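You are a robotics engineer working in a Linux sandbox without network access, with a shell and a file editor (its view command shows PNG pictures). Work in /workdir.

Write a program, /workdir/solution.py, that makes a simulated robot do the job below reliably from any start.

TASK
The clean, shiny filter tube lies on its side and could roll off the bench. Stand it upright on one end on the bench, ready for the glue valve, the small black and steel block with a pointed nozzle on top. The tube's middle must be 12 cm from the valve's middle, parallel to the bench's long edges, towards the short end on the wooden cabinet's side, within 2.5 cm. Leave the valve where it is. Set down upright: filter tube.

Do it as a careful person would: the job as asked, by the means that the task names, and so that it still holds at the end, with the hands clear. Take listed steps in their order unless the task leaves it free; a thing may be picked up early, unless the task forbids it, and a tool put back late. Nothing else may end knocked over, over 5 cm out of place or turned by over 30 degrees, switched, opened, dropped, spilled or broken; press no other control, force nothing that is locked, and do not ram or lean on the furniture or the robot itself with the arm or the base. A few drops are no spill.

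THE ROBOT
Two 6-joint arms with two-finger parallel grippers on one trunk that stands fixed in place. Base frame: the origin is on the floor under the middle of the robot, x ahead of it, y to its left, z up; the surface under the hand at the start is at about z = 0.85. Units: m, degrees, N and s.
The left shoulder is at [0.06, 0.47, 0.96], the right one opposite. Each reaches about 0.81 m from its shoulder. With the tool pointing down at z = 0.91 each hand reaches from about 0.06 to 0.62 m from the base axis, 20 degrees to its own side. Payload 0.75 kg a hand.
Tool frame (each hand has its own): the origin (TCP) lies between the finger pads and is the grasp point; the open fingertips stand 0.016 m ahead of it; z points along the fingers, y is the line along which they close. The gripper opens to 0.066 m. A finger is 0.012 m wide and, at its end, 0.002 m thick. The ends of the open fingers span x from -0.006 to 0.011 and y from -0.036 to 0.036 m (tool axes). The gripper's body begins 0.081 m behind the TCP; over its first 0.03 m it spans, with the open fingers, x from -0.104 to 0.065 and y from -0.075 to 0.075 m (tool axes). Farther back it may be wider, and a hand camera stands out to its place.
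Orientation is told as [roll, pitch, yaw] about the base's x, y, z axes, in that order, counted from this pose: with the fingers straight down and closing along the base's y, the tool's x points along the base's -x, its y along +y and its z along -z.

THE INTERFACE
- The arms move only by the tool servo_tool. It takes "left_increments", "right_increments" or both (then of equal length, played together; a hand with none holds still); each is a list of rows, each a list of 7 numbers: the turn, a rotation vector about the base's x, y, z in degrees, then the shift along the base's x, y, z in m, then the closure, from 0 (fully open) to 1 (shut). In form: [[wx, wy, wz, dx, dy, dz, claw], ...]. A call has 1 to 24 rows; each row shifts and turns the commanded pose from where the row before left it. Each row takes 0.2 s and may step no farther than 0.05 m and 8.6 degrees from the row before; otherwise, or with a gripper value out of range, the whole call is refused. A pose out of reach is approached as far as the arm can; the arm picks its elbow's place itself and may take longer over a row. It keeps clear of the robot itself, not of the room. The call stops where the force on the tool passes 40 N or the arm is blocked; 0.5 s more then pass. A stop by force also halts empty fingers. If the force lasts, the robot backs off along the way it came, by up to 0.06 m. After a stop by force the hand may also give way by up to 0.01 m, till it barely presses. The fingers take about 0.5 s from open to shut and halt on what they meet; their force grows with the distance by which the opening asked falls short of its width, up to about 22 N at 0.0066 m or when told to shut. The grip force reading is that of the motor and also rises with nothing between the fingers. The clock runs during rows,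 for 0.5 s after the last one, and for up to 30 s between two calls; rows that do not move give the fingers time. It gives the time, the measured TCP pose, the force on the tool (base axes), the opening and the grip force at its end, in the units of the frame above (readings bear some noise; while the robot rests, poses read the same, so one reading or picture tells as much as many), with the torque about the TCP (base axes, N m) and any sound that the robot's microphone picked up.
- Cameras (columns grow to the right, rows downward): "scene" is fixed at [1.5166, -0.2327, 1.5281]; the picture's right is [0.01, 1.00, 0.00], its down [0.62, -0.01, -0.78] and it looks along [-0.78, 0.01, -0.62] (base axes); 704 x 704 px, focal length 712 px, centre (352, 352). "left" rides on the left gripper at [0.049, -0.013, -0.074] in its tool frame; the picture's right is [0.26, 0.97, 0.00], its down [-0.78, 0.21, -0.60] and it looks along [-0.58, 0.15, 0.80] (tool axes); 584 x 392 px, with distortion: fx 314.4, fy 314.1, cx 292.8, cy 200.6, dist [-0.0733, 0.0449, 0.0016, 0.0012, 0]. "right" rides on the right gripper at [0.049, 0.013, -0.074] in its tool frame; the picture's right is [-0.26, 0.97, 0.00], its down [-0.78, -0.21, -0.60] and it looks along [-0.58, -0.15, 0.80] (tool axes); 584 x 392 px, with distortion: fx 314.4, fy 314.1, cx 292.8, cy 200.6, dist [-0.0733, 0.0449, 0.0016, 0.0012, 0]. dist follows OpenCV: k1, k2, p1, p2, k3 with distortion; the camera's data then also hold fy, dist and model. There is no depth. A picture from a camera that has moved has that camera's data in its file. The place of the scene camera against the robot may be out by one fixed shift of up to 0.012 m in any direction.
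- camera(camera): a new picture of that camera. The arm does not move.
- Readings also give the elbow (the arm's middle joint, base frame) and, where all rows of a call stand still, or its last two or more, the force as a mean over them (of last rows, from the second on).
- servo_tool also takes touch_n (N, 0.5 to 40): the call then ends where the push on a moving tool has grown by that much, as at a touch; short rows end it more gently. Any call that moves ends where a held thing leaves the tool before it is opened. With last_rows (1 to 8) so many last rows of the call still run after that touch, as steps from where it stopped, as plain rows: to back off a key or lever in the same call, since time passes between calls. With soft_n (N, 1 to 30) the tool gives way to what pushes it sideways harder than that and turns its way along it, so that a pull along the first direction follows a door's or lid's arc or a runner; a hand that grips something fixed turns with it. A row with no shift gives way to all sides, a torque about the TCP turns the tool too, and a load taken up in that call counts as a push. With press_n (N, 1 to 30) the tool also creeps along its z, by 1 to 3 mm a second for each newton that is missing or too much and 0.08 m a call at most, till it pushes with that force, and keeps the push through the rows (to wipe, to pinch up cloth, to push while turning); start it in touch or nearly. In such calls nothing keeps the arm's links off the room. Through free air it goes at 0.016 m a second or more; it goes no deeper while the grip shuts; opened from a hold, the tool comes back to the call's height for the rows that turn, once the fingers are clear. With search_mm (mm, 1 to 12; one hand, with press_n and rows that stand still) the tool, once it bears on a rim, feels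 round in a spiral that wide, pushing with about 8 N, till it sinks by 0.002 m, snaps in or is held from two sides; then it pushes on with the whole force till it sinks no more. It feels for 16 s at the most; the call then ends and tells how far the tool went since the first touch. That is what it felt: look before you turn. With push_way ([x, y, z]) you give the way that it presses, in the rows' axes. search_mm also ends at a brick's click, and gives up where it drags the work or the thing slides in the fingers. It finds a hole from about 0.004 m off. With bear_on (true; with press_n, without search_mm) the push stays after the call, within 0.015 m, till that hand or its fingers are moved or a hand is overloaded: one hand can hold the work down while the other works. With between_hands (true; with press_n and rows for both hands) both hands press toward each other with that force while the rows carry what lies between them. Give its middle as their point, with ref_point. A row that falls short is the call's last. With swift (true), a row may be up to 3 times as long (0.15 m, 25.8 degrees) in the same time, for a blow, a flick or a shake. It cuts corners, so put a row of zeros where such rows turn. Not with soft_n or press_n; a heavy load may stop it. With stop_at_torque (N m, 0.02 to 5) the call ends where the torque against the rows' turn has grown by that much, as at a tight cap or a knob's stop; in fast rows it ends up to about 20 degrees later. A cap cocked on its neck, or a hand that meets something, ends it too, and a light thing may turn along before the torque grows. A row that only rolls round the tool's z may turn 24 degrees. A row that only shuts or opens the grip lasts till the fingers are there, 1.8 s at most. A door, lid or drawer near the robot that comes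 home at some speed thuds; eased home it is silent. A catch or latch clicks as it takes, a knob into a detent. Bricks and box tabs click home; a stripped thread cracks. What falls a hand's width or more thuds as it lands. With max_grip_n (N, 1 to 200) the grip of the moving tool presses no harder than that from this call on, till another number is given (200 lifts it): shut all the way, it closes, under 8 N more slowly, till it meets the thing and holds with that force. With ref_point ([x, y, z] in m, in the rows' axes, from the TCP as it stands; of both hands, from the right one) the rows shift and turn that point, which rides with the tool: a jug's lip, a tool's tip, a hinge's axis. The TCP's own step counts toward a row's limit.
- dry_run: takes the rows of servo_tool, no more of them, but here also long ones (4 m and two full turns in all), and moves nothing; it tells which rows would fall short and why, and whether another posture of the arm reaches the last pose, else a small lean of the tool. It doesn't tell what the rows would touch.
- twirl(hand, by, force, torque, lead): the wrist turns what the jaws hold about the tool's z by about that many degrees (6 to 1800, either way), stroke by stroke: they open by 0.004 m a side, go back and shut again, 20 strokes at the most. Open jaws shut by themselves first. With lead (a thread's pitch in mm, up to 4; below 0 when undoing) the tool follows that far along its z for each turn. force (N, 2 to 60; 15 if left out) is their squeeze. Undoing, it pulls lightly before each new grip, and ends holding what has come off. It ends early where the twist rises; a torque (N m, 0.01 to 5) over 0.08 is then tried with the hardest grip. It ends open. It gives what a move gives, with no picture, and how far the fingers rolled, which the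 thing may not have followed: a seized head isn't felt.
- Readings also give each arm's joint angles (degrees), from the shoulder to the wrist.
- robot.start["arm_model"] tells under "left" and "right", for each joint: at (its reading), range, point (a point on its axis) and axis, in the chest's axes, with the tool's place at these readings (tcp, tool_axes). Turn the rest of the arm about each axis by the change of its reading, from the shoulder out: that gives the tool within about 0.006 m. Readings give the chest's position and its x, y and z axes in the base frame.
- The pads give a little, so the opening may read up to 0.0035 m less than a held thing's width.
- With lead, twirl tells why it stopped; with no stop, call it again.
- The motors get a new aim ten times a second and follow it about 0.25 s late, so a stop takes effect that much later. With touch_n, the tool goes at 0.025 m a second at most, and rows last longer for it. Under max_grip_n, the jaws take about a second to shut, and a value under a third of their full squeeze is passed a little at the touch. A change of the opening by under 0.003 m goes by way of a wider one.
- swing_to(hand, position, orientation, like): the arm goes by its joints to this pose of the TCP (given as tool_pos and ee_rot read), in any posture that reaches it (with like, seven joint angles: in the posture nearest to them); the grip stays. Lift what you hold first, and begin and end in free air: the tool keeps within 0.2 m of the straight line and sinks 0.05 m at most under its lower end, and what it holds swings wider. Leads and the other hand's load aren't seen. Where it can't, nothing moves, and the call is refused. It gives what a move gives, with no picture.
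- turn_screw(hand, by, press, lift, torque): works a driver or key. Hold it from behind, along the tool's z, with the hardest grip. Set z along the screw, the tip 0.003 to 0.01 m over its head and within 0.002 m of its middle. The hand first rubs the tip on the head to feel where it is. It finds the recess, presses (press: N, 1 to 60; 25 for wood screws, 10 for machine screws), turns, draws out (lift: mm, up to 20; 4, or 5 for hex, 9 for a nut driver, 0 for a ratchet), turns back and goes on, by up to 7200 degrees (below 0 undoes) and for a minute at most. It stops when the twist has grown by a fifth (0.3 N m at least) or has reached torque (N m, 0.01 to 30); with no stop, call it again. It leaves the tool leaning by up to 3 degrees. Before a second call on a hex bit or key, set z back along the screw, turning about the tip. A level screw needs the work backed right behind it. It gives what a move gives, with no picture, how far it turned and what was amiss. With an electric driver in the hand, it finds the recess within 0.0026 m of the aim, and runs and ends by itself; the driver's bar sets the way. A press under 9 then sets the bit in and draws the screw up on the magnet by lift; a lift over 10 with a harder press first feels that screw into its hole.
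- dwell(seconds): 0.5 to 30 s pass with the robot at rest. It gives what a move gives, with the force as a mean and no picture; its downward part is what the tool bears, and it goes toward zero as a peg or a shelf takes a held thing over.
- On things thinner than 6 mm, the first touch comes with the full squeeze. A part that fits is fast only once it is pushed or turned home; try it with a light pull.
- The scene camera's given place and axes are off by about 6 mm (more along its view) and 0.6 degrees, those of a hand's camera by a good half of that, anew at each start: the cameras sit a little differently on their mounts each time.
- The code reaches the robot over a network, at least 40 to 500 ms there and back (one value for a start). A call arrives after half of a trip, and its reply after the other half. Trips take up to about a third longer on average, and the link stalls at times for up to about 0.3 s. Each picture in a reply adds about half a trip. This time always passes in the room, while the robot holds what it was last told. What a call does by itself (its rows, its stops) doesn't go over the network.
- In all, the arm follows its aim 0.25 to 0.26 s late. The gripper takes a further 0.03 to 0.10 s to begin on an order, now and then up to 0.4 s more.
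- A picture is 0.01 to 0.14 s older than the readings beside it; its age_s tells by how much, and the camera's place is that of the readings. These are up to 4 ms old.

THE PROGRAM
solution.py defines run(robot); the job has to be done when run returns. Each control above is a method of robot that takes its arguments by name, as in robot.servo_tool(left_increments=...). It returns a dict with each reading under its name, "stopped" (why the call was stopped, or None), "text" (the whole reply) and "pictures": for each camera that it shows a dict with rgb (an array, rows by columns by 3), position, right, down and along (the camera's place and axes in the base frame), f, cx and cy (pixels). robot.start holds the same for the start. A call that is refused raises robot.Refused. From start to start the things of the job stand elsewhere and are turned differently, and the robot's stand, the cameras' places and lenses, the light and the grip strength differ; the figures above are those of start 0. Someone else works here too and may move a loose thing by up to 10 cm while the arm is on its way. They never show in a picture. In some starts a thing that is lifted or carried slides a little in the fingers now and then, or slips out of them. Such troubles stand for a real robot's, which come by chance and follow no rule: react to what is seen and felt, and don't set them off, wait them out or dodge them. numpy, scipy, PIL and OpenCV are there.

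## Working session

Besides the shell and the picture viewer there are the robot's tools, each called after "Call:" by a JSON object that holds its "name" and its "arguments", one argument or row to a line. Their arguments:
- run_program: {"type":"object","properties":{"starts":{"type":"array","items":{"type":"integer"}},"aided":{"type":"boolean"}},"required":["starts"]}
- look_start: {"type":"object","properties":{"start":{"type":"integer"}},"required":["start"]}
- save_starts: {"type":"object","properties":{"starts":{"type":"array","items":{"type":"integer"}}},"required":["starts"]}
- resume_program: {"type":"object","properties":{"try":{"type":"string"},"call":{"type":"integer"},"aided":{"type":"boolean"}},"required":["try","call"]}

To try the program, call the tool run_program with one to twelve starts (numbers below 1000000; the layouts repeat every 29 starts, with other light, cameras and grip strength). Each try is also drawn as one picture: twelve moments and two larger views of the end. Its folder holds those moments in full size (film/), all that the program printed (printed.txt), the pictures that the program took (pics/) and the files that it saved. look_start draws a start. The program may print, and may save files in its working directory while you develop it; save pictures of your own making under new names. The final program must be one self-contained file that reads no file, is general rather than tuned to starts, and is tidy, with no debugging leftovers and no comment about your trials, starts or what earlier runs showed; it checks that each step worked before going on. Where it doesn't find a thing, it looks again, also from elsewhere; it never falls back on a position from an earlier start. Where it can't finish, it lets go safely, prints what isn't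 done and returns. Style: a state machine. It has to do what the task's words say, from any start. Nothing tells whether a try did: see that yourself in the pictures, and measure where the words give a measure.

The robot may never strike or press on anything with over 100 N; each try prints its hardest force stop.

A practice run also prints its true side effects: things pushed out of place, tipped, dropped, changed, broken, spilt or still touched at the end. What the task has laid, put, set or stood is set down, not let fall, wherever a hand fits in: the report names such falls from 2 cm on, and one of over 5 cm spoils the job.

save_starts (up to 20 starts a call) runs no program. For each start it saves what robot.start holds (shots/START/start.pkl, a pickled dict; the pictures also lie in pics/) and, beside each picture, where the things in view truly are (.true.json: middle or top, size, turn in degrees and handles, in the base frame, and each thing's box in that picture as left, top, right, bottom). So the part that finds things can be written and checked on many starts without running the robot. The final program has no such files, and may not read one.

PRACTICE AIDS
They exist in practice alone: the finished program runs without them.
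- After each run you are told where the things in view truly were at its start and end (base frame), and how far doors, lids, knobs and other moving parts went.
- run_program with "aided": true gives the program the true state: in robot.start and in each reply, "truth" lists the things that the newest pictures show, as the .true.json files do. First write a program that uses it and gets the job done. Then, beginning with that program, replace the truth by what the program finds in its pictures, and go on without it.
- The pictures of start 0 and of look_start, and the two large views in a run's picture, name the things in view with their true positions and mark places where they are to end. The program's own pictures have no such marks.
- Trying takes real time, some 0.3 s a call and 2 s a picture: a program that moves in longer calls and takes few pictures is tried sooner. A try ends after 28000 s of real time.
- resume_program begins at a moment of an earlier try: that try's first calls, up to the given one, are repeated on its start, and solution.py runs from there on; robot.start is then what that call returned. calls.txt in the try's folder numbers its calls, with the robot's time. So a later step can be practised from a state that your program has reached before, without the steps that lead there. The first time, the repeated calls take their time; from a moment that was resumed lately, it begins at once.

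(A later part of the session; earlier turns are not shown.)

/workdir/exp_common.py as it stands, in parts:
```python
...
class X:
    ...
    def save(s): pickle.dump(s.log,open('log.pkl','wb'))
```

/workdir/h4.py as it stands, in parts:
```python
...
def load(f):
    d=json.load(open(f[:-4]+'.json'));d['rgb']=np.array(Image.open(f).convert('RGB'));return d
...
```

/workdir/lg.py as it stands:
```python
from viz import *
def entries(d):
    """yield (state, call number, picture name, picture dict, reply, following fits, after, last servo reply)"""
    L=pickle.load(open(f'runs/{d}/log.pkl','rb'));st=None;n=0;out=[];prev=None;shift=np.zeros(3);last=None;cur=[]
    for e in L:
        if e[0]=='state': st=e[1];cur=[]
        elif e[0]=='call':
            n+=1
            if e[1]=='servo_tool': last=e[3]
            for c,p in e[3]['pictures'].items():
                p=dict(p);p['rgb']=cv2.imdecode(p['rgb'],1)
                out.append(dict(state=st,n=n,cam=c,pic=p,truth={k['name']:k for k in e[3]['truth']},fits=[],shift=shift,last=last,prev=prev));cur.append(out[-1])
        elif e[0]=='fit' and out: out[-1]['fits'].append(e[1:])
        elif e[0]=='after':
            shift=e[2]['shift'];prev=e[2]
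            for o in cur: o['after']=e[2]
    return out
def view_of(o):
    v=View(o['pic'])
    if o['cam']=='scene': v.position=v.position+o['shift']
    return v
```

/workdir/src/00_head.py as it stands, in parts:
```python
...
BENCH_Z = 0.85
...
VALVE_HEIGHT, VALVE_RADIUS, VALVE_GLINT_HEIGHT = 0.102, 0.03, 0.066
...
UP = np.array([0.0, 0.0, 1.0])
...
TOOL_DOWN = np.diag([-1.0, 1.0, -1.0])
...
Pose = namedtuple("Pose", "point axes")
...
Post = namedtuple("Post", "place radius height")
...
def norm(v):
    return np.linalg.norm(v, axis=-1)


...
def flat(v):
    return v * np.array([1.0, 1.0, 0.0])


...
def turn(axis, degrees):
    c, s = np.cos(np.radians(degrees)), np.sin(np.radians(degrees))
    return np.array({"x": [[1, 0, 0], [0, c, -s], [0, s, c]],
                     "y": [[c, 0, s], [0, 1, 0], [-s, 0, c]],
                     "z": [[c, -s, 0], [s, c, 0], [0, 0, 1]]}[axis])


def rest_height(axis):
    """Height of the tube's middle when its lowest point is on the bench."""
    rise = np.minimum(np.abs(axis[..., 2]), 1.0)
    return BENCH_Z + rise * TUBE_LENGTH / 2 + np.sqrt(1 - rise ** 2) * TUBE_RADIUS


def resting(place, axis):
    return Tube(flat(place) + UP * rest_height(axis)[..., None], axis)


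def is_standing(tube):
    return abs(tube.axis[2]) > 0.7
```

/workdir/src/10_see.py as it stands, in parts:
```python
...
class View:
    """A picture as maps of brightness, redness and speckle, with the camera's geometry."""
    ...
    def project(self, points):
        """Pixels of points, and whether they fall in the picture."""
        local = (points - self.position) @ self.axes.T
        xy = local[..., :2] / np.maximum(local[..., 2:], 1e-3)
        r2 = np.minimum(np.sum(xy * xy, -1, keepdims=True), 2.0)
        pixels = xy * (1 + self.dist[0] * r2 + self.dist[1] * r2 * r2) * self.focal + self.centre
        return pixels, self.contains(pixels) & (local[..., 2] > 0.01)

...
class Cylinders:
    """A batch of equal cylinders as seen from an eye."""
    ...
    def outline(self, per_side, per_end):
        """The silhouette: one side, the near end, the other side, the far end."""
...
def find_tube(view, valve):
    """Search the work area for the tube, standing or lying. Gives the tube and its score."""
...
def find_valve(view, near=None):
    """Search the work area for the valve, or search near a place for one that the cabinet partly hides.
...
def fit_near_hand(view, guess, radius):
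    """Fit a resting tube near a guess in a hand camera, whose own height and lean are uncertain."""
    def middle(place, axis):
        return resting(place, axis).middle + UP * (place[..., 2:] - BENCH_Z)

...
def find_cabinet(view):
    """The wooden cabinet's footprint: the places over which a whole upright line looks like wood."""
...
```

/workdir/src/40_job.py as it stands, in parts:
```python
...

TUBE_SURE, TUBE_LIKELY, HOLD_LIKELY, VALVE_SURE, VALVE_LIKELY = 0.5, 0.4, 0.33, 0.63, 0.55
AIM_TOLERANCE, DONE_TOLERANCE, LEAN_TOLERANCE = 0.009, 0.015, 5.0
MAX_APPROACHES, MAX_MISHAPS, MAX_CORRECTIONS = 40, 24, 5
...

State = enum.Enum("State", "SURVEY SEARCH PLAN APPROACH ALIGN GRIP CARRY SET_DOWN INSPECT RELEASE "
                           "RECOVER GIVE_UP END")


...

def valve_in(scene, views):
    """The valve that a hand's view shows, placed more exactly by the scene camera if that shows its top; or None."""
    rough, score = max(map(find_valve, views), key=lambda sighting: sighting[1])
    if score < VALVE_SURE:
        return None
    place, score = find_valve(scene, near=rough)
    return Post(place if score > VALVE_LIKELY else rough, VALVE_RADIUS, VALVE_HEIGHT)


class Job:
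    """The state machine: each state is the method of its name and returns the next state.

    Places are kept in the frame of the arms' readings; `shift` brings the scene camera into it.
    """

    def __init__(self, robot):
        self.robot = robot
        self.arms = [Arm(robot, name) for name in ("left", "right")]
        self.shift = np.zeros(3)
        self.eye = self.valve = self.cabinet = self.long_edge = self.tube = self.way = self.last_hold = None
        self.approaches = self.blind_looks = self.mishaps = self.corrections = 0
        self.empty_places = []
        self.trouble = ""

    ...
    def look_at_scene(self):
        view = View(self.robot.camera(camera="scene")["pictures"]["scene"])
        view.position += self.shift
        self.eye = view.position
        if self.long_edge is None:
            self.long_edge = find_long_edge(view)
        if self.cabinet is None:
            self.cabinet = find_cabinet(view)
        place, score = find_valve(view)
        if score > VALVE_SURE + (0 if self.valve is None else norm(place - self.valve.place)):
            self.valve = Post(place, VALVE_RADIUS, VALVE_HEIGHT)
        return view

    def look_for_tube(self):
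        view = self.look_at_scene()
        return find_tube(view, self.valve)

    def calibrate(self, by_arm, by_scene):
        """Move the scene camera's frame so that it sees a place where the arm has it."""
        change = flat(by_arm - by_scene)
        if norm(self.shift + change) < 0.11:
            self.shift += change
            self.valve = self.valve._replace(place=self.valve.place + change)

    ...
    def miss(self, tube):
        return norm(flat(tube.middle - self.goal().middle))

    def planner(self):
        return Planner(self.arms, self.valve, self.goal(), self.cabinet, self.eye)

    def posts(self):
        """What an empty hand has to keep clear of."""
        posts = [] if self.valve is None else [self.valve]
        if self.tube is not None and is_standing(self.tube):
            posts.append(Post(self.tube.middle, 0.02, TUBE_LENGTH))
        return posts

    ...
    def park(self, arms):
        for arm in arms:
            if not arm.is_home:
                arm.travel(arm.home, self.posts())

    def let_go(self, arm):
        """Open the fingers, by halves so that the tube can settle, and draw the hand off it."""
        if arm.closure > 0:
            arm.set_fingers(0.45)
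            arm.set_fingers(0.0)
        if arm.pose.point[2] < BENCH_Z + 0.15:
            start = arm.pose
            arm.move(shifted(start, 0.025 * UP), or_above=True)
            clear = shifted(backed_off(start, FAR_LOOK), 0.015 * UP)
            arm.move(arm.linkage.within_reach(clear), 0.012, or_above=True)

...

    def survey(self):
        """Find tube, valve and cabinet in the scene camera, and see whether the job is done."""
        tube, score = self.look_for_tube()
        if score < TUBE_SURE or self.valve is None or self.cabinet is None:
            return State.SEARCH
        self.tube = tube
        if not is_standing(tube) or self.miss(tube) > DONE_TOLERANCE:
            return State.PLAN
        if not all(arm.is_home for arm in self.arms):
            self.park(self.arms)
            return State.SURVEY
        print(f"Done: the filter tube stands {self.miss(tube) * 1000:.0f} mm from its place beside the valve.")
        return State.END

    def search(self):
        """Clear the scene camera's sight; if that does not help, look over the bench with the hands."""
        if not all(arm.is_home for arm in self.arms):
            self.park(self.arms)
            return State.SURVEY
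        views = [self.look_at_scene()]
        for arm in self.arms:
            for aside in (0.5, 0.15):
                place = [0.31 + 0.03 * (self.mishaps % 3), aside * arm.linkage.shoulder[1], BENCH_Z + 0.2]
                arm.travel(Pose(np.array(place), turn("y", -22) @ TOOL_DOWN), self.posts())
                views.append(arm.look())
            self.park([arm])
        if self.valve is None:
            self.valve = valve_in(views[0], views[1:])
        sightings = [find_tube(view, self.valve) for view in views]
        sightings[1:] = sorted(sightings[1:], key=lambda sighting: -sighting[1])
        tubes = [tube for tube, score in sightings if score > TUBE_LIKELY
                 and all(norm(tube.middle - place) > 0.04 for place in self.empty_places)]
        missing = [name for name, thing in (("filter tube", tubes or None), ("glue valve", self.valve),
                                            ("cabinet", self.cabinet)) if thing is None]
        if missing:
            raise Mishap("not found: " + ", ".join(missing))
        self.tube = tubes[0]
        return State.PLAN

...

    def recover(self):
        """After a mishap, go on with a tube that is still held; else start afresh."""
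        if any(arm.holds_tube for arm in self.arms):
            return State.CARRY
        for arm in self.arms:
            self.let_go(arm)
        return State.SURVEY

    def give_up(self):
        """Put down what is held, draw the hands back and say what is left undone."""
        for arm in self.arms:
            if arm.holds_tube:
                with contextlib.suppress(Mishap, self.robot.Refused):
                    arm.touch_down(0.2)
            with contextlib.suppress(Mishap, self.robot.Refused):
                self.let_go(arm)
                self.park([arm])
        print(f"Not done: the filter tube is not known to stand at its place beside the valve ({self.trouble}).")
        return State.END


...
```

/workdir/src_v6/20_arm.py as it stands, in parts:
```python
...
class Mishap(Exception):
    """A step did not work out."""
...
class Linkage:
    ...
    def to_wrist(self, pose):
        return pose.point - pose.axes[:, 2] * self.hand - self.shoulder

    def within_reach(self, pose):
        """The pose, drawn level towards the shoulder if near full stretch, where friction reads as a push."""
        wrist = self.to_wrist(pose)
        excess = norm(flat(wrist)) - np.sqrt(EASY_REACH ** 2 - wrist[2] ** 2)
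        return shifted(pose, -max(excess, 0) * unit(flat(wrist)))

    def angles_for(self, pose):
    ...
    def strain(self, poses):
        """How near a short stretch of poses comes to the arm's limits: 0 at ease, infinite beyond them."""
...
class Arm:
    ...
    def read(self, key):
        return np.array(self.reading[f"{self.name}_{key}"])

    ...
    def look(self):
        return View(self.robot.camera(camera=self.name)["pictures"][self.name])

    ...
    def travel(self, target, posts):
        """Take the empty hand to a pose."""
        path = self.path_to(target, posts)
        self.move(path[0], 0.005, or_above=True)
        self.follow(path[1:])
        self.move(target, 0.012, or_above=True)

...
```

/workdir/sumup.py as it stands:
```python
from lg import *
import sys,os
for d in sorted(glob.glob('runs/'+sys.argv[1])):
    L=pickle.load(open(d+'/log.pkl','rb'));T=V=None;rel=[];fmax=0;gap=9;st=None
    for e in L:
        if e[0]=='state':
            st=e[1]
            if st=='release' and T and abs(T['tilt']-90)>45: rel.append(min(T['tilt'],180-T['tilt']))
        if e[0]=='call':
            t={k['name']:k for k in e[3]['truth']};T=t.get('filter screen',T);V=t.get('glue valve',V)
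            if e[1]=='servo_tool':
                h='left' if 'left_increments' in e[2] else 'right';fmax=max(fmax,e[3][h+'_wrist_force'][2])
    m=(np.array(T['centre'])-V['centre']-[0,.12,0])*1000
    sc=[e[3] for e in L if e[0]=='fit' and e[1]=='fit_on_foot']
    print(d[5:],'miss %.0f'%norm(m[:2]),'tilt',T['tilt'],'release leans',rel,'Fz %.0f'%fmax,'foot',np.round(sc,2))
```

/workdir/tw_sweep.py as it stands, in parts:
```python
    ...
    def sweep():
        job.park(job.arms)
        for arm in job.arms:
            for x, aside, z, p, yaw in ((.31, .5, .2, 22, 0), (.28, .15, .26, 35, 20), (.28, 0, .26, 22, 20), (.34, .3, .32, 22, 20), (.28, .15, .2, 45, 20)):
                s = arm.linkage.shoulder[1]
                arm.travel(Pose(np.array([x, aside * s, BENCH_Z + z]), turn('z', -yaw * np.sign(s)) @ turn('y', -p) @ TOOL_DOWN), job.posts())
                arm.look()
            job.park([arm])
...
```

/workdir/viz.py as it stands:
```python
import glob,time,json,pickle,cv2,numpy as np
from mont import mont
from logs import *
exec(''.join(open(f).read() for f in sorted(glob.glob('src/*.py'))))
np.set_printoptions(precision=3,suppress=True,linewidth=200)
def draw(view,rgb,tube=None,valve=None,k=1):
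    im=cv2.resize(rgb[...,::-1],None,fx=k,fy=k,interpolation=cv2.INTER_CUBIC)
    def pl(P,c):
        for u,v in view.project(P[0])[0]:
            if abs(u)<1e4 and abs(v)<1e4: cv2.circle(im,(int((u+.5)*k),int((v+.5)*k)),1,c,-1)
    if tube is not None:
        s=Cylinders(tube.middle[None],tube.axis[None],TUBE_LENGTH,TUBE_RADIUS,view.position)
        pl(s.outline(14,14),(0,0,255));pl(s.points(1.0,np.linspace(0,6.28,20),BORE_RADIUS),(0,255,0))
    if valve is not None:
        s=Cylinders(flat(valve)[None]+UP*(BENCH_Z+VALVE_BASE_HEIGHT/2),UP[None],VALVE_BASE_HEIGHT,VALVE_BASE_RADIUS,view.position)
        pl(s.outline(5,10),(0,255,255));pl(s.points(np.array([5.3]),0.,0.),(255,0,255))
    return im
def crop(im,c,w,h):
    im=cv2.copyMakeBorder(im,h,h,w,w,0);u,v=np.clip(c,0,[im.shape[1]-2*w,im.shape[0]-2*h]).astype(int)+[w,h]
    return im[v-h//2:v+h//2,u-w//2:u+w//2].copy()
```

```bash
cd /workdir && cat > h9.py <<'EOF'
from lg import *
import sys,multiprocessing as mp
def one(d):
    E=entries(d);T=V=None
    for o in E:
        T=o['truth'].get('filter screen',T);V=o['truth'].get('glue valve',V)
    T0=next(o['truth']['filter screen'] for o in E if 'filter screen' in o['truth'])
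    t=np.array(T['centre']);v=np.array(V['centre']);rows=[];ims=[]
    for k,o in enumerate(E[-10:]):
        view=View(o['pic']);p,s=find_valve(view);row=[s,norm(flat(p-v))*1000]+[np.nan]*7;tube=None
        if s>.55:
            tube,ts=fit_near_hand(view,resting(p+[0.01,.13,0],UP),0.07)
            foot=tube.middle+tube.axis*(BENCH_Z-tube.middle[2])/tube.axis[2]
            ray=tube.middle-view.position;m2=view.position+ray*(.907-view.position[2])/ray[2]
            e=(m2-p-(t-v))[:2]*1000
            t2,ts2=find_tube(View(o['pic']),Post(p,.03,.1));e2=(t2.middle-p-(t-v))[:2]*1000
            row[2:]=[ts,*e,ts2,is_standing(t2),*e2]
        o0=E[k];v0=View(o0['pic']);p0,s0=find_valve(v0);t0,ts0=find_tube(v0,Post(p0,.03,.1) if s0>.63 else None)
        rows.append(row+[s0,norm(flat(p0-v))*1000,ts0,norm(flat(t0.middle-T0['centre']))*1000])
    return np.array(rows)
if __name__=='__main__':
    cv2.setNumThreads(1)
    D=sorted(d[5:] for d in glob.glob('runs/042*'))
    A=np.array(mp.Pool().map(one,D));np.save('sweep.npy',A)
    np.set_printoptions(precision=2,linewidth=250)
    for k in range(10):
        a=A[:,k];ok=(a[:,0]>.63);both=ok&(a[:,2]>.35)
        print(k,'valve',ok.sum(),'err',np.round(a[ok,1]),'| both',both.sum(),'sc',a[ok,2],'\n    err',np.round(norm(a[both,3:5])),' global',np.round(norm(a[ok&(a[:,5]>.35),7:9])),'| lying',((a[:,11]>.4)&(a[:,12]<70)).sum(),'false',((a[:,11]>.4)&(a[:,12]>=70)).sum())
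EOF
python h9.py
```

```text
0 valve 0 err [] | both 0 sc [] 
    err []  global [] | lying 9 false 0
1 valve 7 err [61. 53. 20. 16. 60. 64. 38.] | both 7 sc [0.49 0.6  0.64 0.75 0.78 0.58 0.73] 
    err [15. 13.  5. 10. 14. 18.  6.]  global [254.  11.   2.  12.  18.  19.  13.] | lying 9 false 0
2 valve 6 err [49. 11. 25. 51. 54. 32.] | both 5 sc [0.3  0.5  0.65 0.77 0.56 0.73] 
    err [ 0.  9. 12. 16.  5.]  global [489.   2.   6.  15.  16.   7.] | lying 12 false 0
3 valve 3 err [31. 19. 16.] | both 2 sc [0.68 0.61 0.34] 
    err [3. 5.]  global [3. 4.] | lying 8 false 1
4 valve 7 err [54. 72. 21. 13. 60. 55. 48.] | both 7 sc [0.37 0.52 0.6  0.61 0.63 0.54 0.6 ] 
    err [18. 20.  5.  7. 27. 41. 10.]  global [267.  30.  10.   9.  13.  23.  35.] | lying 9 false 1
5 valve 7 err [37. 16. 12.  9.  7. 15. 38.] | both 4 sc [0.49 0.65 0.61 0.25 0.2  0.67 0.11] 
    err [34. 10.  9.  8.]  global [ 60.  18.  17. 174.  17.] | lying 0 false 0
6 valve 12 err [37.  9.  6.  9.  9. 21. 46. 48. 15.  4.  9. 33.] | both 11 sc [0.48 0.52 0.33 0.4  0.75 0.63 0.71 0.6  0.61 0.78 0.39 0.66] 
    err [ 8. 12. 25.  1.  8. 20. 13.  5.  4. 15. 20.]  global [  8.  15.  26.  23.   2.   4.  18. 484.  11.   7.  25.  19.] | lying 12 false 0
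7 valve 7 err [33. 11. 14. 13. 46. 48. 14.] | both 4 sc [0.54 0.17 0.23 0.41 0.7  0.41 0.22] 
    err [10. 13. 16. 10.]  global [ 10.  25.  16. 474.] | lying 12 false 0
8 valve 11 err [41.  4.  8. 11. 13. 24. 31. 11.  3.  4. 37.] | both 11 sc [0.67 0.76 0.68 0.86 0.74 0.43 0.73 0.73 0.93 0.81 0.78] 
    err [ 6.  6.  9.  3. 12. 19.  4.  5.  2.  7.  3.]  global [  4.   9.   8.   2.   8. 346.   6.   8.   4.  10.   2.] | lying 12 false 0
9 valve 12 err [35. 13. 25. 23. 11. 29. 53. 58. 12.  4. 21. 31.] | both 11 sc [0.26 0.42 0.35 0.42 0.65 0.52 0.48 0.52 0.35 0.61 0.41 0.48] 
    err [13. 25. 27.  3.  7. 22. 16.  7.  2. 19. 26.]  global [365.  35.   7. 372.  30. 468. 284.   9.  12.  33.] | lying 12 false 0
```

```bash
cd /workdir && cat > h10.py <<'EOF'
import numpy as np
np.set_printoptions(precision=2,linewidth=250,suppress=True)
A=np.load('sweep.npy')
print(np.round(A[:,:,0],2))
for ks in ([0,1,3,5,6,8],[0,2,3,5,7,8],[3,8],[1,3,6,8],[1,2,3,6,7,8]):
    b=[];m=[];c=[]
    for a in A[:,ks]:
        ok=(a[:,0]>.63)&(a[:,2]>.4);a=a[ok];c.append(len(a))
        if not len(a): b.append(-1);m.append(-1);continue
        b.append(np.hypot(*a[np.argmax(a[:,2]),3:5]));m.append(np.hypot(*np.average(a[:,3:5],0,(a[:,2]-.4)**2)))
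    print(ks,c,np.round(b),np.round(m))
EOF
python h10.py
```

```text
[[0.34 0.86 0.87 0.58 0.9  0.19 0.88 0.72 0.81 0.86]
 [0.38 0.2  0.95 0.29 0.19 0.88 0.83 0.32 0.45 0.83]
 [0.34 0.12 0.27 0.25 0.58 0.91 0.87 0.77 0.85 0.77]
 [0.15 0.24 0.31 0.18 0.53 0.93 0.9  0.85 0.85 0.8 ]
 [0.34 0.82 0.36 0.8  0.83 0.69 0.83 0.83 0.79 0.77]
 [0.22 0.18 0.59 0.17 0.35 0.93 0.91 0.47 0.84 0.91]
 [0.16 0.86 0.84 0.78 0.91 0.12 0.78 0.89 0.64 0.74]
 [0.26 0.73 0.57 0.74 0.74 0.61 0.87 0.88 0.86 0.87]
 [0.12 0.92 0.92 0.26 0.94 0.43 0.85 0.38 0.86 0.77]
 [0.32 0.9  0.91 0.3  0.92 0.47 0.93 0.56 0.89 0.93]
 [0.35 0.23 0.34 0.16 0.23 0.94 0.9  0.84 0.89 0.8 ]
 [0.27 0.94 0.92 0.35 0.96 0.64 0.72 0.3  0.9  0.67]]
[0, 1, 3, 5, 6, 8] [3, 2, 2, 2, 4, 2, 4, 3, 3, 3, 2, 3] [ 6. 12.  6.  9.  3. 12. 20. 10. 14.  2.  7.  3.] [ 6. 20.  7.  9.  3. 11. 12.  2.  9.  4.  7.  4.]
[0, 2, 3, 5, 7, 8] [2, 2, 2, 2, 3, 1, 4, 2, 2, 2, 2, 2] [ 6.  0.  6.  9.  3. 12. 16.  4. 12.  2.  7.  3.] [ 6. 17.  7.  9.  3. 12. 11.  4.  9.  3.  7.  4.]
[3, 8] [1, 0, 1, 1, 2, 1, 2, 1, 1, 1, 1, 1] [ 6. -1.  6.  9.  3. 12.  5.  4.  5.  2.  7.  3.] [ 6. -1.  6.  9.  3. 12.  5.  4.  5.  2.  7.  3.]
[1, 3, 6, 8] [3, 1, 1, 1, 4, 2, 4, 3, 3, 3, 1, 3] [ 6. 12.  6.  9.  3. 12. 20. 10. 14.  2.  7.  3.] [ 6. 12.  6.  9.  3. 11. 12.  2.  9.  4.  7.  4.]
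[1, 2, 3, 6, 7, 8] [4, 2, 1, 1, 5, 2, 6, 4, 4, 4, 1, 4] [ 6. 12.  6.  9.  3. 12. 20. 10. 14.  2.  7.  3.] [ 6.  7.  6.  9.  3. 11. 12.  2. 10.  4.  7.  4.]
```

```bash
cd /workdir && python - <<'EOF'
p='src/40_job.py';s=open(p).read()
def rep(a,b):
    global s
    assert s.count(a)==1,a
    s=s.replace(a,b)
rep("TUBE_SURE, TUBE_LIKELY, HOLD_LIKELY, VALVE_SURE, VALVE_LIKELY = 0.5, 0.4, 0.33, 0.63, 0.55\n",
    "TUBE_SURE, TUBE_LIKELY, HOLD_LIKELY = 0.5, 0.4, 0.33\nVALVE_SURE, VALVE_LIKELY, VALVE_PARTLY = 0.7, 0.63, 0.55\n")
rep('''
State = enum.Enum("State", "SURVEY SEARCH PLAN APPROACH ALIGN GRIP CARRY SET_DOWN INSPECT RELEASE "
                           "RECOVER GIVE_UP END")''','''SWEEP_PLACES = ((0.31, 0.23, 0.2, 0), (0.34, 0.14, 0.32, 20), (0.28, 0.0, 0.26, 20))  # x, aside, height, inward yaw
SWEEP_PITCHES = (22, 34, 14)

State = enum.Enum("State", "SURVEY SEARCH PLAN APPROACH ALIGN GRIP CARRY SET_DOWN INSPECT RELEASE MEASURE "
                           "RECOVER FINISH GIVE_UP END")''')
old=s[s.index('def valve_in('):s.index('class Job:')]
rep(old,'''def span_in(view, expected):
    """The level span from the valve to the standing tube in a hand's view, and its weight: 0 if one is not seen."""
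    place, score = find_valve(view)
    if score < VALVE_LIKELY:
        return expected, 0.0
    tube, score = fit_near_hand(view, resting(place + expected, UP), 0.08)
    ray = tube.middle - view.position
    middle = view.position + ray * (rest_height(UP) - view.position[2]) / ray[2]
    return flat(middle - place), max(score - TUBE_LIKELY, 0.0) ** 2


''')
rep("        self.empty_places = []\n        self.trouble","        self.scene_has_valve = False\n        self.empty_places = []\n        self.trouble")
rep('''            self.valve = Post(place, VALVE_RADIUS, VALVE_HEIGHT)
        return view
''','''            self.valve, self.scene_has_valve = Post(place, VALVE_RADIUS, VALVE_HEIGHT), True
        return view
''')
rep('''    def calibrate(self''','''    def look_for_valve(self, scene, views):
        """Find the valve roughly in any view, then exactly in the scene camera if that shows at least its top."""
        rough, score = max(map(find_valve, [scene] + views), key=lambda sighting: sighting[1])
        if score > VALVE_LIKELY:
            place, score = find_valve(scene, near=rough)
            self.scene_has_valve = score > VALVE_PARTLY
            self.valve = Post(place if self.scene_has_valve else rough, VALVE_RADIUS, VALVE_HEIGHT)

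    def calibrate(self''')
rep('''    def planner(self):''','''    def is_placed(self, tube):
        return tube is not None and is_standing(tube) and self.miss(tube) < DONE_TOLERANCE

    def planner(self):''')
rep('''    def let_go(self, arm):''','''    def sweep(self):
        """Views of the bench from high up by both hands, pitched differently after each mishap."""
        pitch, views = SWEEP_PITCHES[self.mishaps % len(SWEEP_PITCHES)], []
        for arm in self.arms:
            side = np.sign(arm.linkage.shoulder[1])
            for x, aside, height, yaw in SWEEP_PLACES:
                axes = turn("z", -side * yaw) @ turn("y", -pitch) @ TOOL_DOWN
                arm.travel(Pose(np.array([x, side * aside, BENCH_Z + height]), axes), self.posts())
                views.append(arm.look())
            self.park([arm])
        return views

    def let_go(self, arm):''')
old=s[s.index('    def survey(self):'):s.index('        tubes = [tube for tube, score in sightings')]
rep(old,'''    def survey(self):
        """Find tube, valve and cabinet in the scene camera, and see whether the job is done."""
        tube, score = self.look_for_tube()
        if self.valve is None or self.cabinet is None:
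            return State.SEARCH
        is_seen = score > TUBE_SURE
        if is_seen:
            self.tube = tube
        if not self.is_placed(self.tube):
            return State.PLAN if is_seen else State.SEARCH
        if not all(arm.is_home for arm in self.arms):
            self.park(self.arms)
            return State.SURVEY
        return State.FINISH if is_seen and self.scene_has_valve else State.MEASURE

    def search(self):
        """Clear the scene camera's sight; if that does not help, look over the bench with the hands."""
        if not all(arm.is_home for arm in self.arms):
            self.park(self.arms)
            return State.SURVEY
        views, scene = self.sweep(), self.look_at_scene()
        if self.valve is None:
            self.look_for_valve(scene, views)
        by_hands = sorted((find_tube(view, self.valve) for view in views), key=lambda sighting: -sighting[1])
        sightings = [find_tube(scene, self.valve)] + by_hands
''')
rep('''    def recover(self):''','''    def measure(self):
        """The scene camera does not show both things, so the hands' cameras measure from the valve to the tube."""
        tube, expected = self.tube, flat(self.tube.middle - self.valve.place)
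        spans, weights = zip(*(span_in(view, expected) for view in self.sweep()))
        if not any(weights):
            self.tube = None
            raise Mishap("the tube is not seen standing beside the valve")
        place = self.valve.place + expected - np.average(spans, 0, weights)
        if self.scene_has_valve:
            self.calibrate(place, self.valve.place)
        else:
            self.valve = self.valve._replace(place=place)
        return State.FINISH if self.is_placed(tube) else State.PLAN

    def recover(self):''')
rep('''    def give_up(self):''','''    def finish(self):
        """Say what was measured."""
        print(f"Done: the filter tube stands {self.miss(self.tube) * 1000:.0f} mm from its place beside the valve.")
        return State.END

    def give_up(self):''')
rep('''        tube, expected = self.tube, flat(self.tube.middle - self.valve.place)
''','''        expected = flat(self.tube.middle - self.valve.place)
''')
rep("return State.FINISH if self.is_placed(tube) else","return State.FINISH if self.is_placed(self.tube) else")
open(p,'w').write(s)
EOF
cat > h11.py <<'EOF'
from h6 import *
for pitch in SWEEP_PITCHES:
    C=[]
    for arm in arms:
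        side=np.sign(arm.linkage.shoulder[1])
        for x,aside,height,yaw in SWEEP_PLACES:
            pose=Pose(np.array([x,side*aside,BENCH_Z+height]),turn('z',-side*yaw)@turn('y',-pitch)@TOOL_DOWN)
            C.append(cover(arm.name,pose))
            if side>0: print(pitch,x,round(arm.linkage.strain([pose]),2),round(norm(arm.linkage.to_wrist(pose)),3),arm.linkage.angles_for(pose))
    print(np.array(C).any(0).mean(1))
EOF
python h11.py
cat > tw_hide.py <<'EOF'


def TWEAK(job):
    """Paint wood over parts of the scene picture: mode by the start's camera."""
    robot = job.robot
    T = robot.start['truth']; T = T['things'] if isinstance(T, dict) else T
    T = {k['name']: k for k in T}
    v = View(robot.start['pictures']['scene'])
    mode = MODE if MODE is not None else int(v.focal[0]) % 4
    valve, _ = find_valve(v)
    mask = np.zeros((704, 704), np.uint8)
    def cover(place, height, radius):
        px = v.project(Cylinders((place + UP * (height / 2 - 0.005))[None], UP[None], height, radius, v.position).outline(4, 8)[0])[0]
        cv2.fillConvexPoly(mask, np.int32(px), 1)
    if mode in (0, 2): cover(valve, 0.125, 0.04)
    if mode in (1, 2): cover(valve + [0, 0.12, 0], 0.13, 0.045)
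    if mode == 3: cover(valve, 0.02, 0.035)
    print('mode', mode, ['valve hidden', 'goal hidden', 'both hidden', 'valve base hidden'][mode])
    colour = np.percentile(robot.start['pictures']['scene']['rgb'][v.wood > 0], 60, axis=0)
    class Painted:
        def camera(s, camera):
            r = robot.camera(camera=camera)
            p = r['pictures'][camera]
            rgb = p['rgb'].copy(); rgb[mask > 0] = colour
            r['pictures'][camera] = {**p, 'rgb': rgb}
            return r
        Refused = robot.Refused
    job.cabinet = find_cabinet(v)
    job.robot = Painted()
MODE = None
EOF
./build.sh dev tw_hide.py; python - <<'EOF'
import json
for n in range(3000,3024): print(n,int(json.load(open(f'/workdir/shots/{n}/pics/000_scene.json'))['f'])%4,end='; ')
EOF
```

```text
22 0.31 0.0 0.405 [-53.863  -0.254   5.848  18.583  71.685 -57.809]
22 0.34 0.0 0.541 [-55.429  16.63  -19.914  12.547  91.651 -33.042]
22 0.28 0.78 0.576 [-71.376  36.674 -17.445  17.044  93.146 -48.284]
[1.    0.991 0.94  0.987]
34 0.31 0.0 0.377 [-60.035  -3.549   9.515  32.127  65.638 -69.706]
34 0.34 0.0 0.507 [-59.031   9.301 -14.242  21.146  77.463 -38.704]
34 0.28 0.0 0.547 [-75.073  29.565  -9.52   27.773  79.71  -55.266]
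[0.996 0.978 0.647 0.698]
14 0.31 0.0 0.423 [-49.947   2.667   4.134  10.956  76.984 -51.591]
14 0.34 0.17 0.563 [-53.18   22.516 -23.852   7.778 101.957 -30.772]
14 0.28 2.28 0.595 [-68.933  44.075 -24.438  10.878 104.876 -45.251]
[1.    0.991 0.875 1.   ]
3000 2; 3001 2; 3002 2; 3003 2; 3004 0; 3005 3; 3006 1; 3007 2; 3008 0; 3009 2; 3010 3; 3011 0; 3012 0; 3013 1; 3014 2; 3015 2; 3016 2; 3017 2; 3018 0; 3019 0; 3020 0; 3021 1; 3022 2; 3023 1; 
```

```bash
cd /workdir && python - <<'EOF'
p='src/40_job.py';s=open(p).read()
a='''                axes = turn("z", -side * yaw) @ turn("y", -pitch) @ TOOL_DOWN
                arm.travel(Pose(np.array([x, side * aside, BENCH_Z + height]), axes), self.posts())
'''
b='''                lookout = Pose(np.array([x, side * aside, BENCH_Z + height]),
                               turn("z", -side * yaw) @ turn("y", -pitch) @ TOOL_DOWN)
                arm.travel(arm.linkage.within_reach(lookout), self.posts())
'''
assert a in s
open(p,'w').write(s.replace(a,b))
EOF
./build.sh dev tw_hide.py
```

```text
(no output)
```

Call:
{"name": "run_program", "arguments": {
  "starts": [3000,3001,3004,3005,3006,3008,3010,3013],
  "aided": true
}}

```text
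start 3000: the program ran to its end; ended at 241 s after 151 calls; force stops 0; side effects: none; picture: runs/043_start3000/film.png
truly, at the start (base frame, m): filter screen middle [0.443, 0.12, 0.864], turned -90.0 degrees; bench middle top [0.8, -0.13, 0.85], turned -90.0 degrees; glue valve nozzle middle [0.505, -0.048, 0.935], turned -90.0 degrees; glue valve middle [0.505, -0.047, 0.886], turned -90.0 degrees
truly, at the end (base frame, m): filter screen middle [0.51, 0.073, 0.907], turned -6.0 degrees; bench middle top [0.8, -0.13, 0.85], turned -90.0 degrees; parts scale tare button middle [0.524, -0.6, 0.869], slid to -0.0 (shut 0.0, open 0.002); glue valve nozzle middle [0.505, -0.048, 0.935], turned -90.0 degrees
truly, parts that move: parts scale tare button slides from 0 (shut) to 2 (open) mm: -0 at the start, -0 to -0 on the way, -0 at the end; discs drawer slides from 0 (shut) to 190 (open) mm: 0 at the start, 0 to 0 on the way, 0 at the end; seals drawer slides from 0 (shut) to 190 (open) mm: 0 at the start, 0 to 0 on the way, 0 at the end; needle case lid turns from 0 (shut) to 170 (open) degrees: -0 at the start, -0 to -0 on the way, -0 at the end; needles drawer slides from 0 (shut) to 190 (open) mm: 0 at the start, 0 to 0 on the way, 0 at the end; needle case lid turns from 0 (shut) to 170 (open) degrees: -0 at the start, -0 to -0 on the way, -0 at the end; needle case lid turns from 0 (shut) to 170 (open) degrees: -0 at the start, -0 to -0 on the way, -0 at the end; nozzle case lid turns from 0 (shut) to 170 (open) degrees: -0 at the start, -0 to -0 on the way, -0 at the end
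mode 2 both hidden
Setback: the tube slid in the fingers.
Done: the filter tube stands 5 mm from its place beside the valve.
surv sear surv sear plan appr plan appr alig grip carr set_ insp rele surv meas plan appr alig grip carr set_ insp !the tube slid in the fingers reco carr set_ insp rele surv meas fini

start 3001: the program ran to its end; ended at 260 s after 193 calls; force stops 0; side effects: none; picture: runs/043_start3001/film.png
truly, at the start (base frame, m): filter screen middle [0.443, 0.12, 0.864], turned -90.0 degrees; bench middle top [0.8, -0.13, 0.85], turned -90.0 degrees; glue valve nozzle middle [0.625, -0.202, 0.935], turned -90.0 degrees; glue valve middle [0.625, -0.201, 0.886], turned -90.0 degrees
truly, at the end (base frame, m): filter screen middle [0.626, -0.076, 0.907], turned 48.0 degrees; bench middle top [0.8, -0.13, 0.85], turned -90.0 degrees; parts scale tare button middle [0.524, -0.6, 0.869], slid to -0.0 (shut 0.0, open 0.002); glue valve nozzle middle [0.625, -0.202, 0.935], turned -90.0 degrees
truly, parts that move: parts scale tare button slides from 0 (shut) to 2 (open) mm: -0 at the start, -0 to -0 on the way, -0 at the end; needle case lid turns from 0 (shut) to 170 (open) degrees: -0 at the start, -0 to -0 on the way, -0 at the end; needle case lid turns from 0 (shut) to 170 (open) degrees: -0 at the start, -0 to -0 on the way, -0 at the end; discs drawer slides from 0 (shut) to 190 (open) mm: 0 at the start, 0 to 0 on the way, 0 at the end; seals drawer slides from 0 (shut) to 190 (open) mm: 0 at the start, 0 to 0 on the way, 0 at the end; nozzle case lid turns from 0 (shut) to 170 (open) degrees: -0 at the start, -0 to -0 on the way, -0 at the end; needle case lid turns from 0 (shut) to 170 (open) degrees: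 -0 at the start, -0 to -0 on the way, -0 at the end
mode 2 both hidden
Done: the filter tube stands 6 mm from its place beside the valve.
surv sear surv sear plan appr plan appr alig grip carr set_ rele surv plan appr plan appr alig grip carr set_ insp rele surv meas plan appr alig grip carr set_ insp rele surv meas fini

start 3004: the program ran to its end; ended at 174 s after 121 calls; force stops 0; side effects: none; picture: runs/043_start3004/film.png
truly, at the start (base frame, m): filter screen middle [0.493, 0.17, 0.864], turned -90.0 degrees; bench middle top [0.85, -0.08, 0.85], turned -90.0 degrees; glue valve nozzle middle [0.606, -0.159, 0.935], turned -90.0 degrees; glue valve middle [0.606, -0.158, 0.886], turned -90.0 degrees
truly, at the end (base frame, m): filter screen middle [0.592, -0.033, 0.907], turned 81.0 degrees; bench middle top [0.85, -0.08, 0.85], turned -90.0 degrees; parts scale tare button middle [0.574, -0.55, 0.869], slid to -0.0 (shut 0.0, open 0.002); glue valve nozzle middle [0.606, -0.159, 0.935], turned -90.0 degrees
truly, parts that move: parts scale tare button slides from 0 (shut) to 2 (open) mm: -0 at the start, -0 to -0 on the way, -0 at the end; discs drawer slides from 0 (shut) to 190 (open) mm: 0 at the start, 0 to 0 on the way, 0 at the end; seals drawer slides from 0 (shut) to 190 (open) mm: 0 at the start, 0 to 0 on the way, 0 at the end; needles drawer slides from 0 (shut) to 190 (open) mm: 0 at the start, 0 to 0 on the way, 0 at the end; returns drawer slides from 0 (shut) to 190 (open) mm: 0 at the start, 0 to 0 on the way, 0 at the end; needle case lid turns from 0 (shut) to 170 (open) degrees: -0 at the start, -0 to -0 on the way, -0 at the end; screens drawer slides from 0 (shut) to 190 (open) mm: 0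 at the start, 0 to 0 on the way, 0 at the end; coils drawer slides from 0 (shut) to 190 (open) mm: 0 at the start, 0 to 0 on the way, 0 at the end
mode 0 valve hidden
Done: the filter tube stands 12 mm from its place beside the valve.
surv sear surv sear plan appr plan appr alig plan appr plan appr alig grip carr set_ insp carr set_ insp rele surv meas fini

start 3005: the program ran to its end; ended at 149 s after 101 calls; force stops 0; side effects: none; picture: runs/043_start3005/film.png
truly, at the start (base frame, m): filter screen middle [0.443, 0.07, 0.864], turned -90.0 degrees; bench middle top [0.8, -0.18, 0.85], turned -90.0 degrees; glue valve nozzle middle [0.518, -0.194, 0.935], turned -90.0 degrees; glue valve middle [0.518, -0.193, 0.886], turned -90.0 degrees; seals drawer middle [0.815, 0.189, 0.987], slid to 0.0 (shut 0.0, open 0.19)
truly, at the end (base frame, m): filter screen middle [0.524, -0.082, 0.907], turned 34.0 degrees; bench middle top [0.8, -0.18, 0.85], turned -90.0 degrees; glue valve nozzle middle [0.518, -0.194, 0.935], turned -90.0 degrees; glue valve middle [0.518, -0.193, 0.886], turned -90.0 degrees
truly, parts that move: seals drawer slides from 0 (shut) to 190 (open) mm: 0 at the start, 0 to 0 on the way, 0 at the end; discs drawer slides from 0 (shut) to 190 (open) mm: 0 at the start, 0 to 0 on the way, 0 at the end; needle case lid turns from 0 (shut) to 170 (open) degrees: -0 at the start, -0 to -0 on the way, -0 at the end; needles drawer slides from 0 (shut) to 190 (open) mm: 0 at the start, 0 to 0 on the way, 0 at the end; needle case lid turns from 0 (shut) to 170 (open) degrees: -0 at the start, -0 to -0 on the way, -0 at the end; needle case lid turns from 0 (shut) to 170 (open) degrees: -0 at the start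, -0 to -0 on the way, -0 at the end; needle case lid turns from 0 (shut) to 170 (open) degrees: -0 at the start, -0 to -0 on the way, -0 at the end; nozzle case lid turns from 0 (shut) to 170 (open) degrees: -0 at the start, -0 to -0 on the way, -0 at the end
mode 3 valve base hidden
Done: the filter tube stands 5 mm from its place beside the valve.
surv sear surv sear plan appr plan appr alig grip carr set_ insp carr set_ insp rele surv fini

start 3006: the program ran to its end; ended at 93 s after 64 calls; force stops 0; side effects: none; picture: runs/043_start3006/film.png
truly, at the start (base frame, m): filter screen middle [0.443, 0.07, 0.864], turned -90.0 degrees; bench middle top [0.8, -0.18, 0.85], turned -90.0 degrees; glue valve nozzle middle [0.485, -0.222, 0.935], turned -90.0 degrees; glue valve middle [0.485, -0.221, 0.886], turned -90.0 degrees; valve needle middle [0.785, -0.233, 0.856], turned -89.0 degrees; valve needle middle [0.788, -0.185, 0.856], turned -89.0 degrees
truly, at the end (base frame, m): filter screen middle [0.494, -0.093, 0.907], turned 22.0 degrees; bench middle top [0.8, -0.18, 0.85], turned -90.0 degrees; glue valve nozzle middle [0.485, -0.222, 0.935], turned -90.0 degrees; glue valve middle [0.485, -0.221, 0.886], turned -90.0 degrees
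truly, parts that move: discs drawer slides from 0 (shut) to 190 (open) mm: 0 at the start, 0 to 0 on the way, 0 at the end; seals drawer slides from 0 (shut) to 190 (open) mm: 0 at the start, 0 to 0 on the way, 0 at the end; needle case lid turns from 0 (shut) to 170 (open) degrees: -0 at the start, -0 to -0 on the way, -0 at the end; needle case lid turns from 0 (shut) to 170 (open) degrees: -0 at the start, -0 to -0 on the way, -0 at the end; needle case lid turns from 0 (shut) to 170 (open) degrees: -0 at the start, -0 to -0 on the way, -0 at the end; needle case lid turns from 0 (shut) to 170 (open) degrees: -0 at the start, -0 to -0 on the way, -0 at the end; nozzle case lid turns from 0 (shut) to 170 (open) degrees: -0 at the start, -0 to -0 on the way, -0 at the end
mode 1 goal hidden
Done: the filter tube stands 12 mm from its place beside the valve.
surv plan appr plan appr alig grip carr set_ insp rele surv meas fini

start 3008: the program ran to its end; ended at 257 s after 162 calls; force stops 0; side effects: none; picture: runs/043_start3008/film.png
truly, at the start (base frame, m): filter screen middle [0.443, 0.17, 0.864], turned -90.0 degrees; bench middle top [0.8, -0.08, 0.85], turned -90.0 degrees; glue valve nozzle middle [0.471, -0.047, 0.935], turned -90.0 degrees; glue valve middle [0.471, -0.046, 0.886], turned -90.0 degrees
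truly, at the end (base frame, m): filter screen middle [0.471, 0.074, 0.907], turned 9.0 degrees; bench middle top [0.8, -0.08, 0.85], turned -90.0 degrees; parts scale tare button middle [0.524, -0.55, 0.869], slid to -0.0 (shut 0.0, open 0.002); glue valve nozzle middle [0.471, -0.047, 0.935], turned -90.0 degrees; glue valve middle [0.471, -0.046, 0.886], turned -90.0 degrees
truly, parts that move: parts scale tare button slides from 0 (shut) to 2 (open) mm: -0 at the start, -0 to -0 on the way, -0 at the end; discs drawer slides from 0 (shut) to 190 (open) mm: 0 at the start, 0 to 0 on the way, 0 at the end; seals drawer slides from 0 (shut) to 190 (open) mm: 0 at the start, 0 to 0 on the way, 0 at the end; needle case lid turns from 0 (shut) to 170 (open) degrees: -0 at the start, -0 to -0 on the way, -0 at the end; needles drawer slides from 0 (shut) to 190 (open) mm: 0 at the start, 0 to 0 on the way, 0 at the end; needle case lid turns from 0 (shut) to 170 (open) degrees: -0 at the start, -0 to -0 on the way, -0 at the end; needle case lid turns from 0 (shut) to 170 (open) degrees: -0 at the start, -0 to -0 on the way, -0 at the end; nozzle case lid turns from 0 (shut) to 170 (open) degrees: -0 at the start, -0 to -0 on the way, -0 at the end
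mode 0 valve hidden
Done: the filter tube stands 2 mm from its place beside the valve.
surv sear surv sear plan appr plan appr alig grip carr set_ insp carr set_ insp rele surv meas plan appr alig grip carr set_ insp rele surv meas fini

start 3010: the program ran to its end; ended at 148 s after 92 calls; force stops 0; side effects: none; picture: runs/043_start3010/film.png
truly, at the start (base frame, m): filter screen middle [0.443, 0.17, 0.864], turned -90.0 degrees; bench middle top [0.8, -0.08, 0.85], turned -90.0 degrees; glue valve nozzle middle [0.576, -0.053, 0.935], turned -90.0 degrees; glue valve middle [0.576, -0.052, 0.886], turned -90.0 degrees
truly, at the end (base frame, m): filter screen middle [0.577, 0.075, 0.907], turned 176.0 degrees; bench middle top [0.8, -0.08, 0.85], turned -90.0 degrees; parts scale tare button middle [0.524, -0.55, 0.869], slid to -0.0 (shut 0.0, open 0.002)
truly, parts that move: parts scale tare button slides from 0 (shut) to 2 (open) mm: -0 at the start, -0 to -0 on the way, -0 at the end; discs drawer slides from 0 (shut) to 190 (open) mm: 0 at the start, 0 to 0 on the way, 0 at the end; seals drawer slides from 0 (shut) to 190 (open) mm: 0 at the start, 0 to 0 on the way, 0 at the end; needles drawer slides from 0 (shut) to 190 (open) mm: 0 at the start, 0 to 0 on the way, 0 at the end; needle case lid turns from 0 (shut) to 170 (open) degrees: -0 at the start, -0 to -0 on the way, -0 at the end; needle case lid turns from 0 (shut) to 170 (open) degrees: -0 at the start, -0 to -0 on the way, -0 at the end; needle case lid turns from 0 (shut) to 170 (open) degrees: -0 at the start, -0 to -0 on the way, -0 at the end; nozzle case lid turns from 0 (shut) to 170 (open) degrees: -0 at the start, -0 to -0 on the way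, -0 at the end
mode 3 valve base hidden
Setback: the tube slid in the fingers.
Setback: the tube slid in the fingers.
Setback: the tube is not in the fingers.
Done: the filter tube stands 10 mm from its place beside the valve.
surv sear surv sear plan appr plan appr alig grip carr !the tube slid in the fingers reco carr set_ insp rele surv plan appr alig grip carr !the tube slid in the fingers reco carr !the tube is not in the fingers reco surv surv fini

start 3013: the program ran to its end; ended at 242 s after 147 calls; force stops 0; side effects: none; picture: runs/043_start3013/film.png
truly, at the start (base frame, m): filter screen middle [0.443, 0.02, 0.864], turned -90.0 degrees; bench middle top [0.8, -0.23, 0.85], turned -90.0 degrees; glue valve nozzle middle [0.502, -0.136, 0.935], turned -90.0 degrees; glue valve middle [0.502, -0.135, 0.886], turned -90.0 degrees
truly, at the end (base frame, m): filter screen middle [0.505, -0.021, 0.907], turned 22.0 degrees; bench middle top [0.8, -0.23, 0.85], turned -90.0 degrees; glue valve nozzle middle [0.502, -0.136, 0.935], turned -90.0 degrees; glue valve middle [0.502, -0.135, 0.886], turned -90.0 degrees
truly, parts that move: discs drawer slides from 0 (shut) to 190 (open) mm: 0 at the start, 0 to 0 on the way, 0 at the end; seals drawer slides from 0 (shut) to 190 (open) mm: 0 at the start, 0 to 0 on the way, 0 at the end; needle case lid turns from 0 (shut) to 170 (open) degrees: -0 at the start, -0 to -0 on the way, -0 at the end; needles drawer slides from 0 (shut) to 190 (open) mm: 0 at the start, 0 to 0 on the way, 0 at the end; needle case lid turns from 0 (shut) to 170 (open) degrees: -0 at the start, -0 to -0 on the way, -0 at the end; needle case lid turns from 0 (shut) to 170 (open) degrees: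 -0 at the start, -0 to -0 on the way, -0 at the end; returns drawer slides from 0 (shut) to 190 (open) mm: 0 at the start, 0 to 0 on the way, 0 at the end; nozzle case lid turns from 0 (shut) to 170 (open) degrees: -0 at the start, -0 to -0 on the way, -0 at the end
mode 1 goal hidden
Setback: the tube slid in the fingers.
Done: the filter tube stands 3 mm from its place beside the valve.
surv sear surv sear plan appr alig grip carr set_ insp rele surv meas plan appr alig grip carr !the tube slid in the fingers reco carr set_ insp rele surv meas fini
```

```bash
cd /workdir && cat > h12.py <<'EOF'
from lg import *
import sys,multiprocessing as mp
def one(d):
    E=entries(d);out=[]
    T0=next(o['truth']['filter screen'] for o in E if 'filter screen' in o['truth'])
    V0=next(o['truth']['glue valve'] for o in E if 'glue valve' in o['truth'])
    sp=flat(np.array(T0['centre'])-V0['centre'])
    for exp in (np.array([0,.12,0.]),sp):
        out.append([np.sqrt(span_in(View(E[k]['pic']),exp)[1]) for k in (0,2,3,5,7,8)])
    out.append([np.sqrt(span_in(View(E[-10+k]['pic']),np.array([0,.12,0.]))[1]) for k in (0,2,3,5,7,8)])
    return np.ravel(out)
if __name__=='__main__':
    cv2.setNumThreads(1);np.set_printoptions(precision=2)
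    print(np.array(mp.Pool().map(one,sorted(d[5:] for d in glob.glob('runs/042*')))))
EOF
python h12.py; python show.py 043_start3010 | cut -c1-260 | tail -22; python sumup.py '043*'
```

```text
[[0.   0.   0.   0.   0.   0.   0.   0.   0.   0.   0.   0.   0.   0.   0.   0.   0.14 0.27]
 [0.   0.   0.   0.   0.   0.   0.   0.   0.   0.   0.   0.   0.   0.09 0.   0.09 0.   0.  ]
 [0.   0.   0.   0.   0.   0.   0.   0.   0.   0.   0.   0.   0.   0.   0.   0.25 0.   0.36]
 [0.   0.   0.   0.   0.   0.   0.   0.   0.   0.   0.   0.   0.   0.   0.   0.21 0.   0.28]
 [0.   0.   0.   0.   0.   0.   0.   0.   0.   0.   0.   0.   0.   0.   0.28 0.   0.01 0.46]
 [0.   0.   0.   0.   0.   0.   0.   0.   0.   0.   0.   0.   0.   0.   0.   0.   0.   0.34]
 [0.   0.   0.   0.   0.   0.   0.   0.   0.   0.   0.   0.   0.   0.25 0.21 0.   0.3  0.03]
 [0.   0.   0.   0.   0.   0.   0.   0.   0.   0.   0.   0.   0.   0.   0.   0.   0.01 0.33]
 [0.   0.   0.   0.   0.   0.   0.   0.   0.   0.   0.   0.   0.   0.37 0.   0.   0.   0.33]
 [0.   0.   0.   0.   0.   0.   0.   0.   0.   0.   0.   0.   0.   0.16 0.   0.   0.   0.53]
 [0.   0.   0.   0.   0.   0.   0.   0.   0.   0.   0.   0.   0.   0.   0.   0.27 0.   0.41]
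 [0.   0.   0.   0.   0.   0.   0.   0.   0.   0.   0.   0.   0.   0.33 0.   0.   0.   0.38]]
  PLAN left c1.5 th60 (521 191 -6) yaw-13 tilt-0 az0
  APPROACH T(502 157 15) y-15 t90 _hand (518 177 -7) yaw-12 tilt-1 0.82; T(502 157 15) y-15 t90 valve (338 282) 0.48; _tube (520 191 14) yaw-16 tilt-0 0.86; shift(11 14)
  ALIGN T(502 157 15) y-15 t90 _hand (517 178 -2) yaw-13 tilt-1 0.90;
  GRIP 18.3/5 15.7/5 14.3/7 14.3/12 14.2/19 | #39 t71 p(499 179 14) w27.6 T(503 160 15) y-16 t90
  CARRY T(505 162 46) y-15 t90 H(s54 a14 p13 0.63) T(545 92 91) y25 t30 H(s30 a22 p24 0.57) !!the tube slid in the fingers left c0.7 th30 (593 82 57) lean0 az-76 | #44 t78 p(545 117 112) w26.2 T(545 92 91) y25 t30
  RECOVER
  CARRY T(546 92 92) y25 t30 H(s30 a22 p24 0.62) T(590 80 86) y77 t8 H(s31 a22 p24 0.61) T(589 77 83) y80 t5 H(s30 a22 p24 0.59) left c0.7 th30 (593 82 57) lean0 az-56 | #49 t85 p(580 101 102) w26.2 T(589 77 84) y80 t5
  SET_DOWN 99.2/6 95.6/5 93.8/6 89.7/6 86.2/6 81.3/6 76.7/5 75.7/8 75.6/9 75.1/12 | #60 t97 p(579 101 75) w25.9 T(587 77 58) y80 t4
  INSPECT T(587 77 58) y80 t4 H(s30 a21 p24 0.64) shift(11 14)
  RELEASE | #68 t112 p(232 372 251) w65.8 T(591 77 57) y82 t0
  SURVEY T(591 77 57) y82 t0 valve (527 215) 0.14; _tube (609 93 57) lean0 0.85;
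  PLAN left c0.4 th52 (609 93 57) lean0 az-4
  APPROACH T(591 77 57) y82 t0 _hand (602 96 43) lean4 0.81; T(591 77 57) y82 t0 valve (407 344) 0.68; _tube (609 93 57) lean0 0.84; shift(5 17)
  ALIGN T(591 77 57) y82 t0 _hand (607 97 47) lean4 0.88;
  GRIP | #79 t129 p(604 96 67) w26.5 T(591 75 57) y82 t2
  CARRY T(593 74 62) y85 t18 H(s40 a48 p-10 0.52) !!the tube slid in the fingers left c0.1 th40 (587 84 57) lean0 az-6 | #82 t131 p(605 95 102) w23.3 T(593 74 62) y85 t18
  RECOVER
  CARRY !!the tube is not in the fingers left c0.5 th40 (587 84 57) lean0 az-16 | #83 t133 p(606 95 131) w21.8 T(576 76 86) y86 t1
  RECOVER
  SURVEY T(577 75 57) y86 t0 valve (317 458) 0.62; _tube (588 94 57) lean0 0.80;
  SURVEY T(577 75 57) y86 t0 valve (513 232) 0.21; _tube (588 94 57) lean0 0.80;
  FINISH
043_start3000 miss 5 tilt 0 release leans [0, 3] Fz 18 foot [0.05 0.09]
043_start3001 miss 5 tilt 0 release leans [2, 1] Fz 21 foot [0.1  0.02]
043_start3004 miss 15 tilt 0 release leans [5] Fz 12 foot [0.83 0.77]
043_start3005 miss 11 tilt 0 release leans [4] Fz 14 foot [0.59 0.51]
043_start3006 miss 12 tilt 0 release leans [2] Fz 15 foot [-0.01]
043_start3008 miss 0 tilt 0 release leans [4, 4] Fz 14 foot [0.52 0.42 0.34]
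043_start3010 miss 7 tilt 0 release leans [4] Fz 19 foot []
043_start3013 miss 7 tilt 0 release leans [0, 3] Fz 12 foot [0.01 0.02]
```

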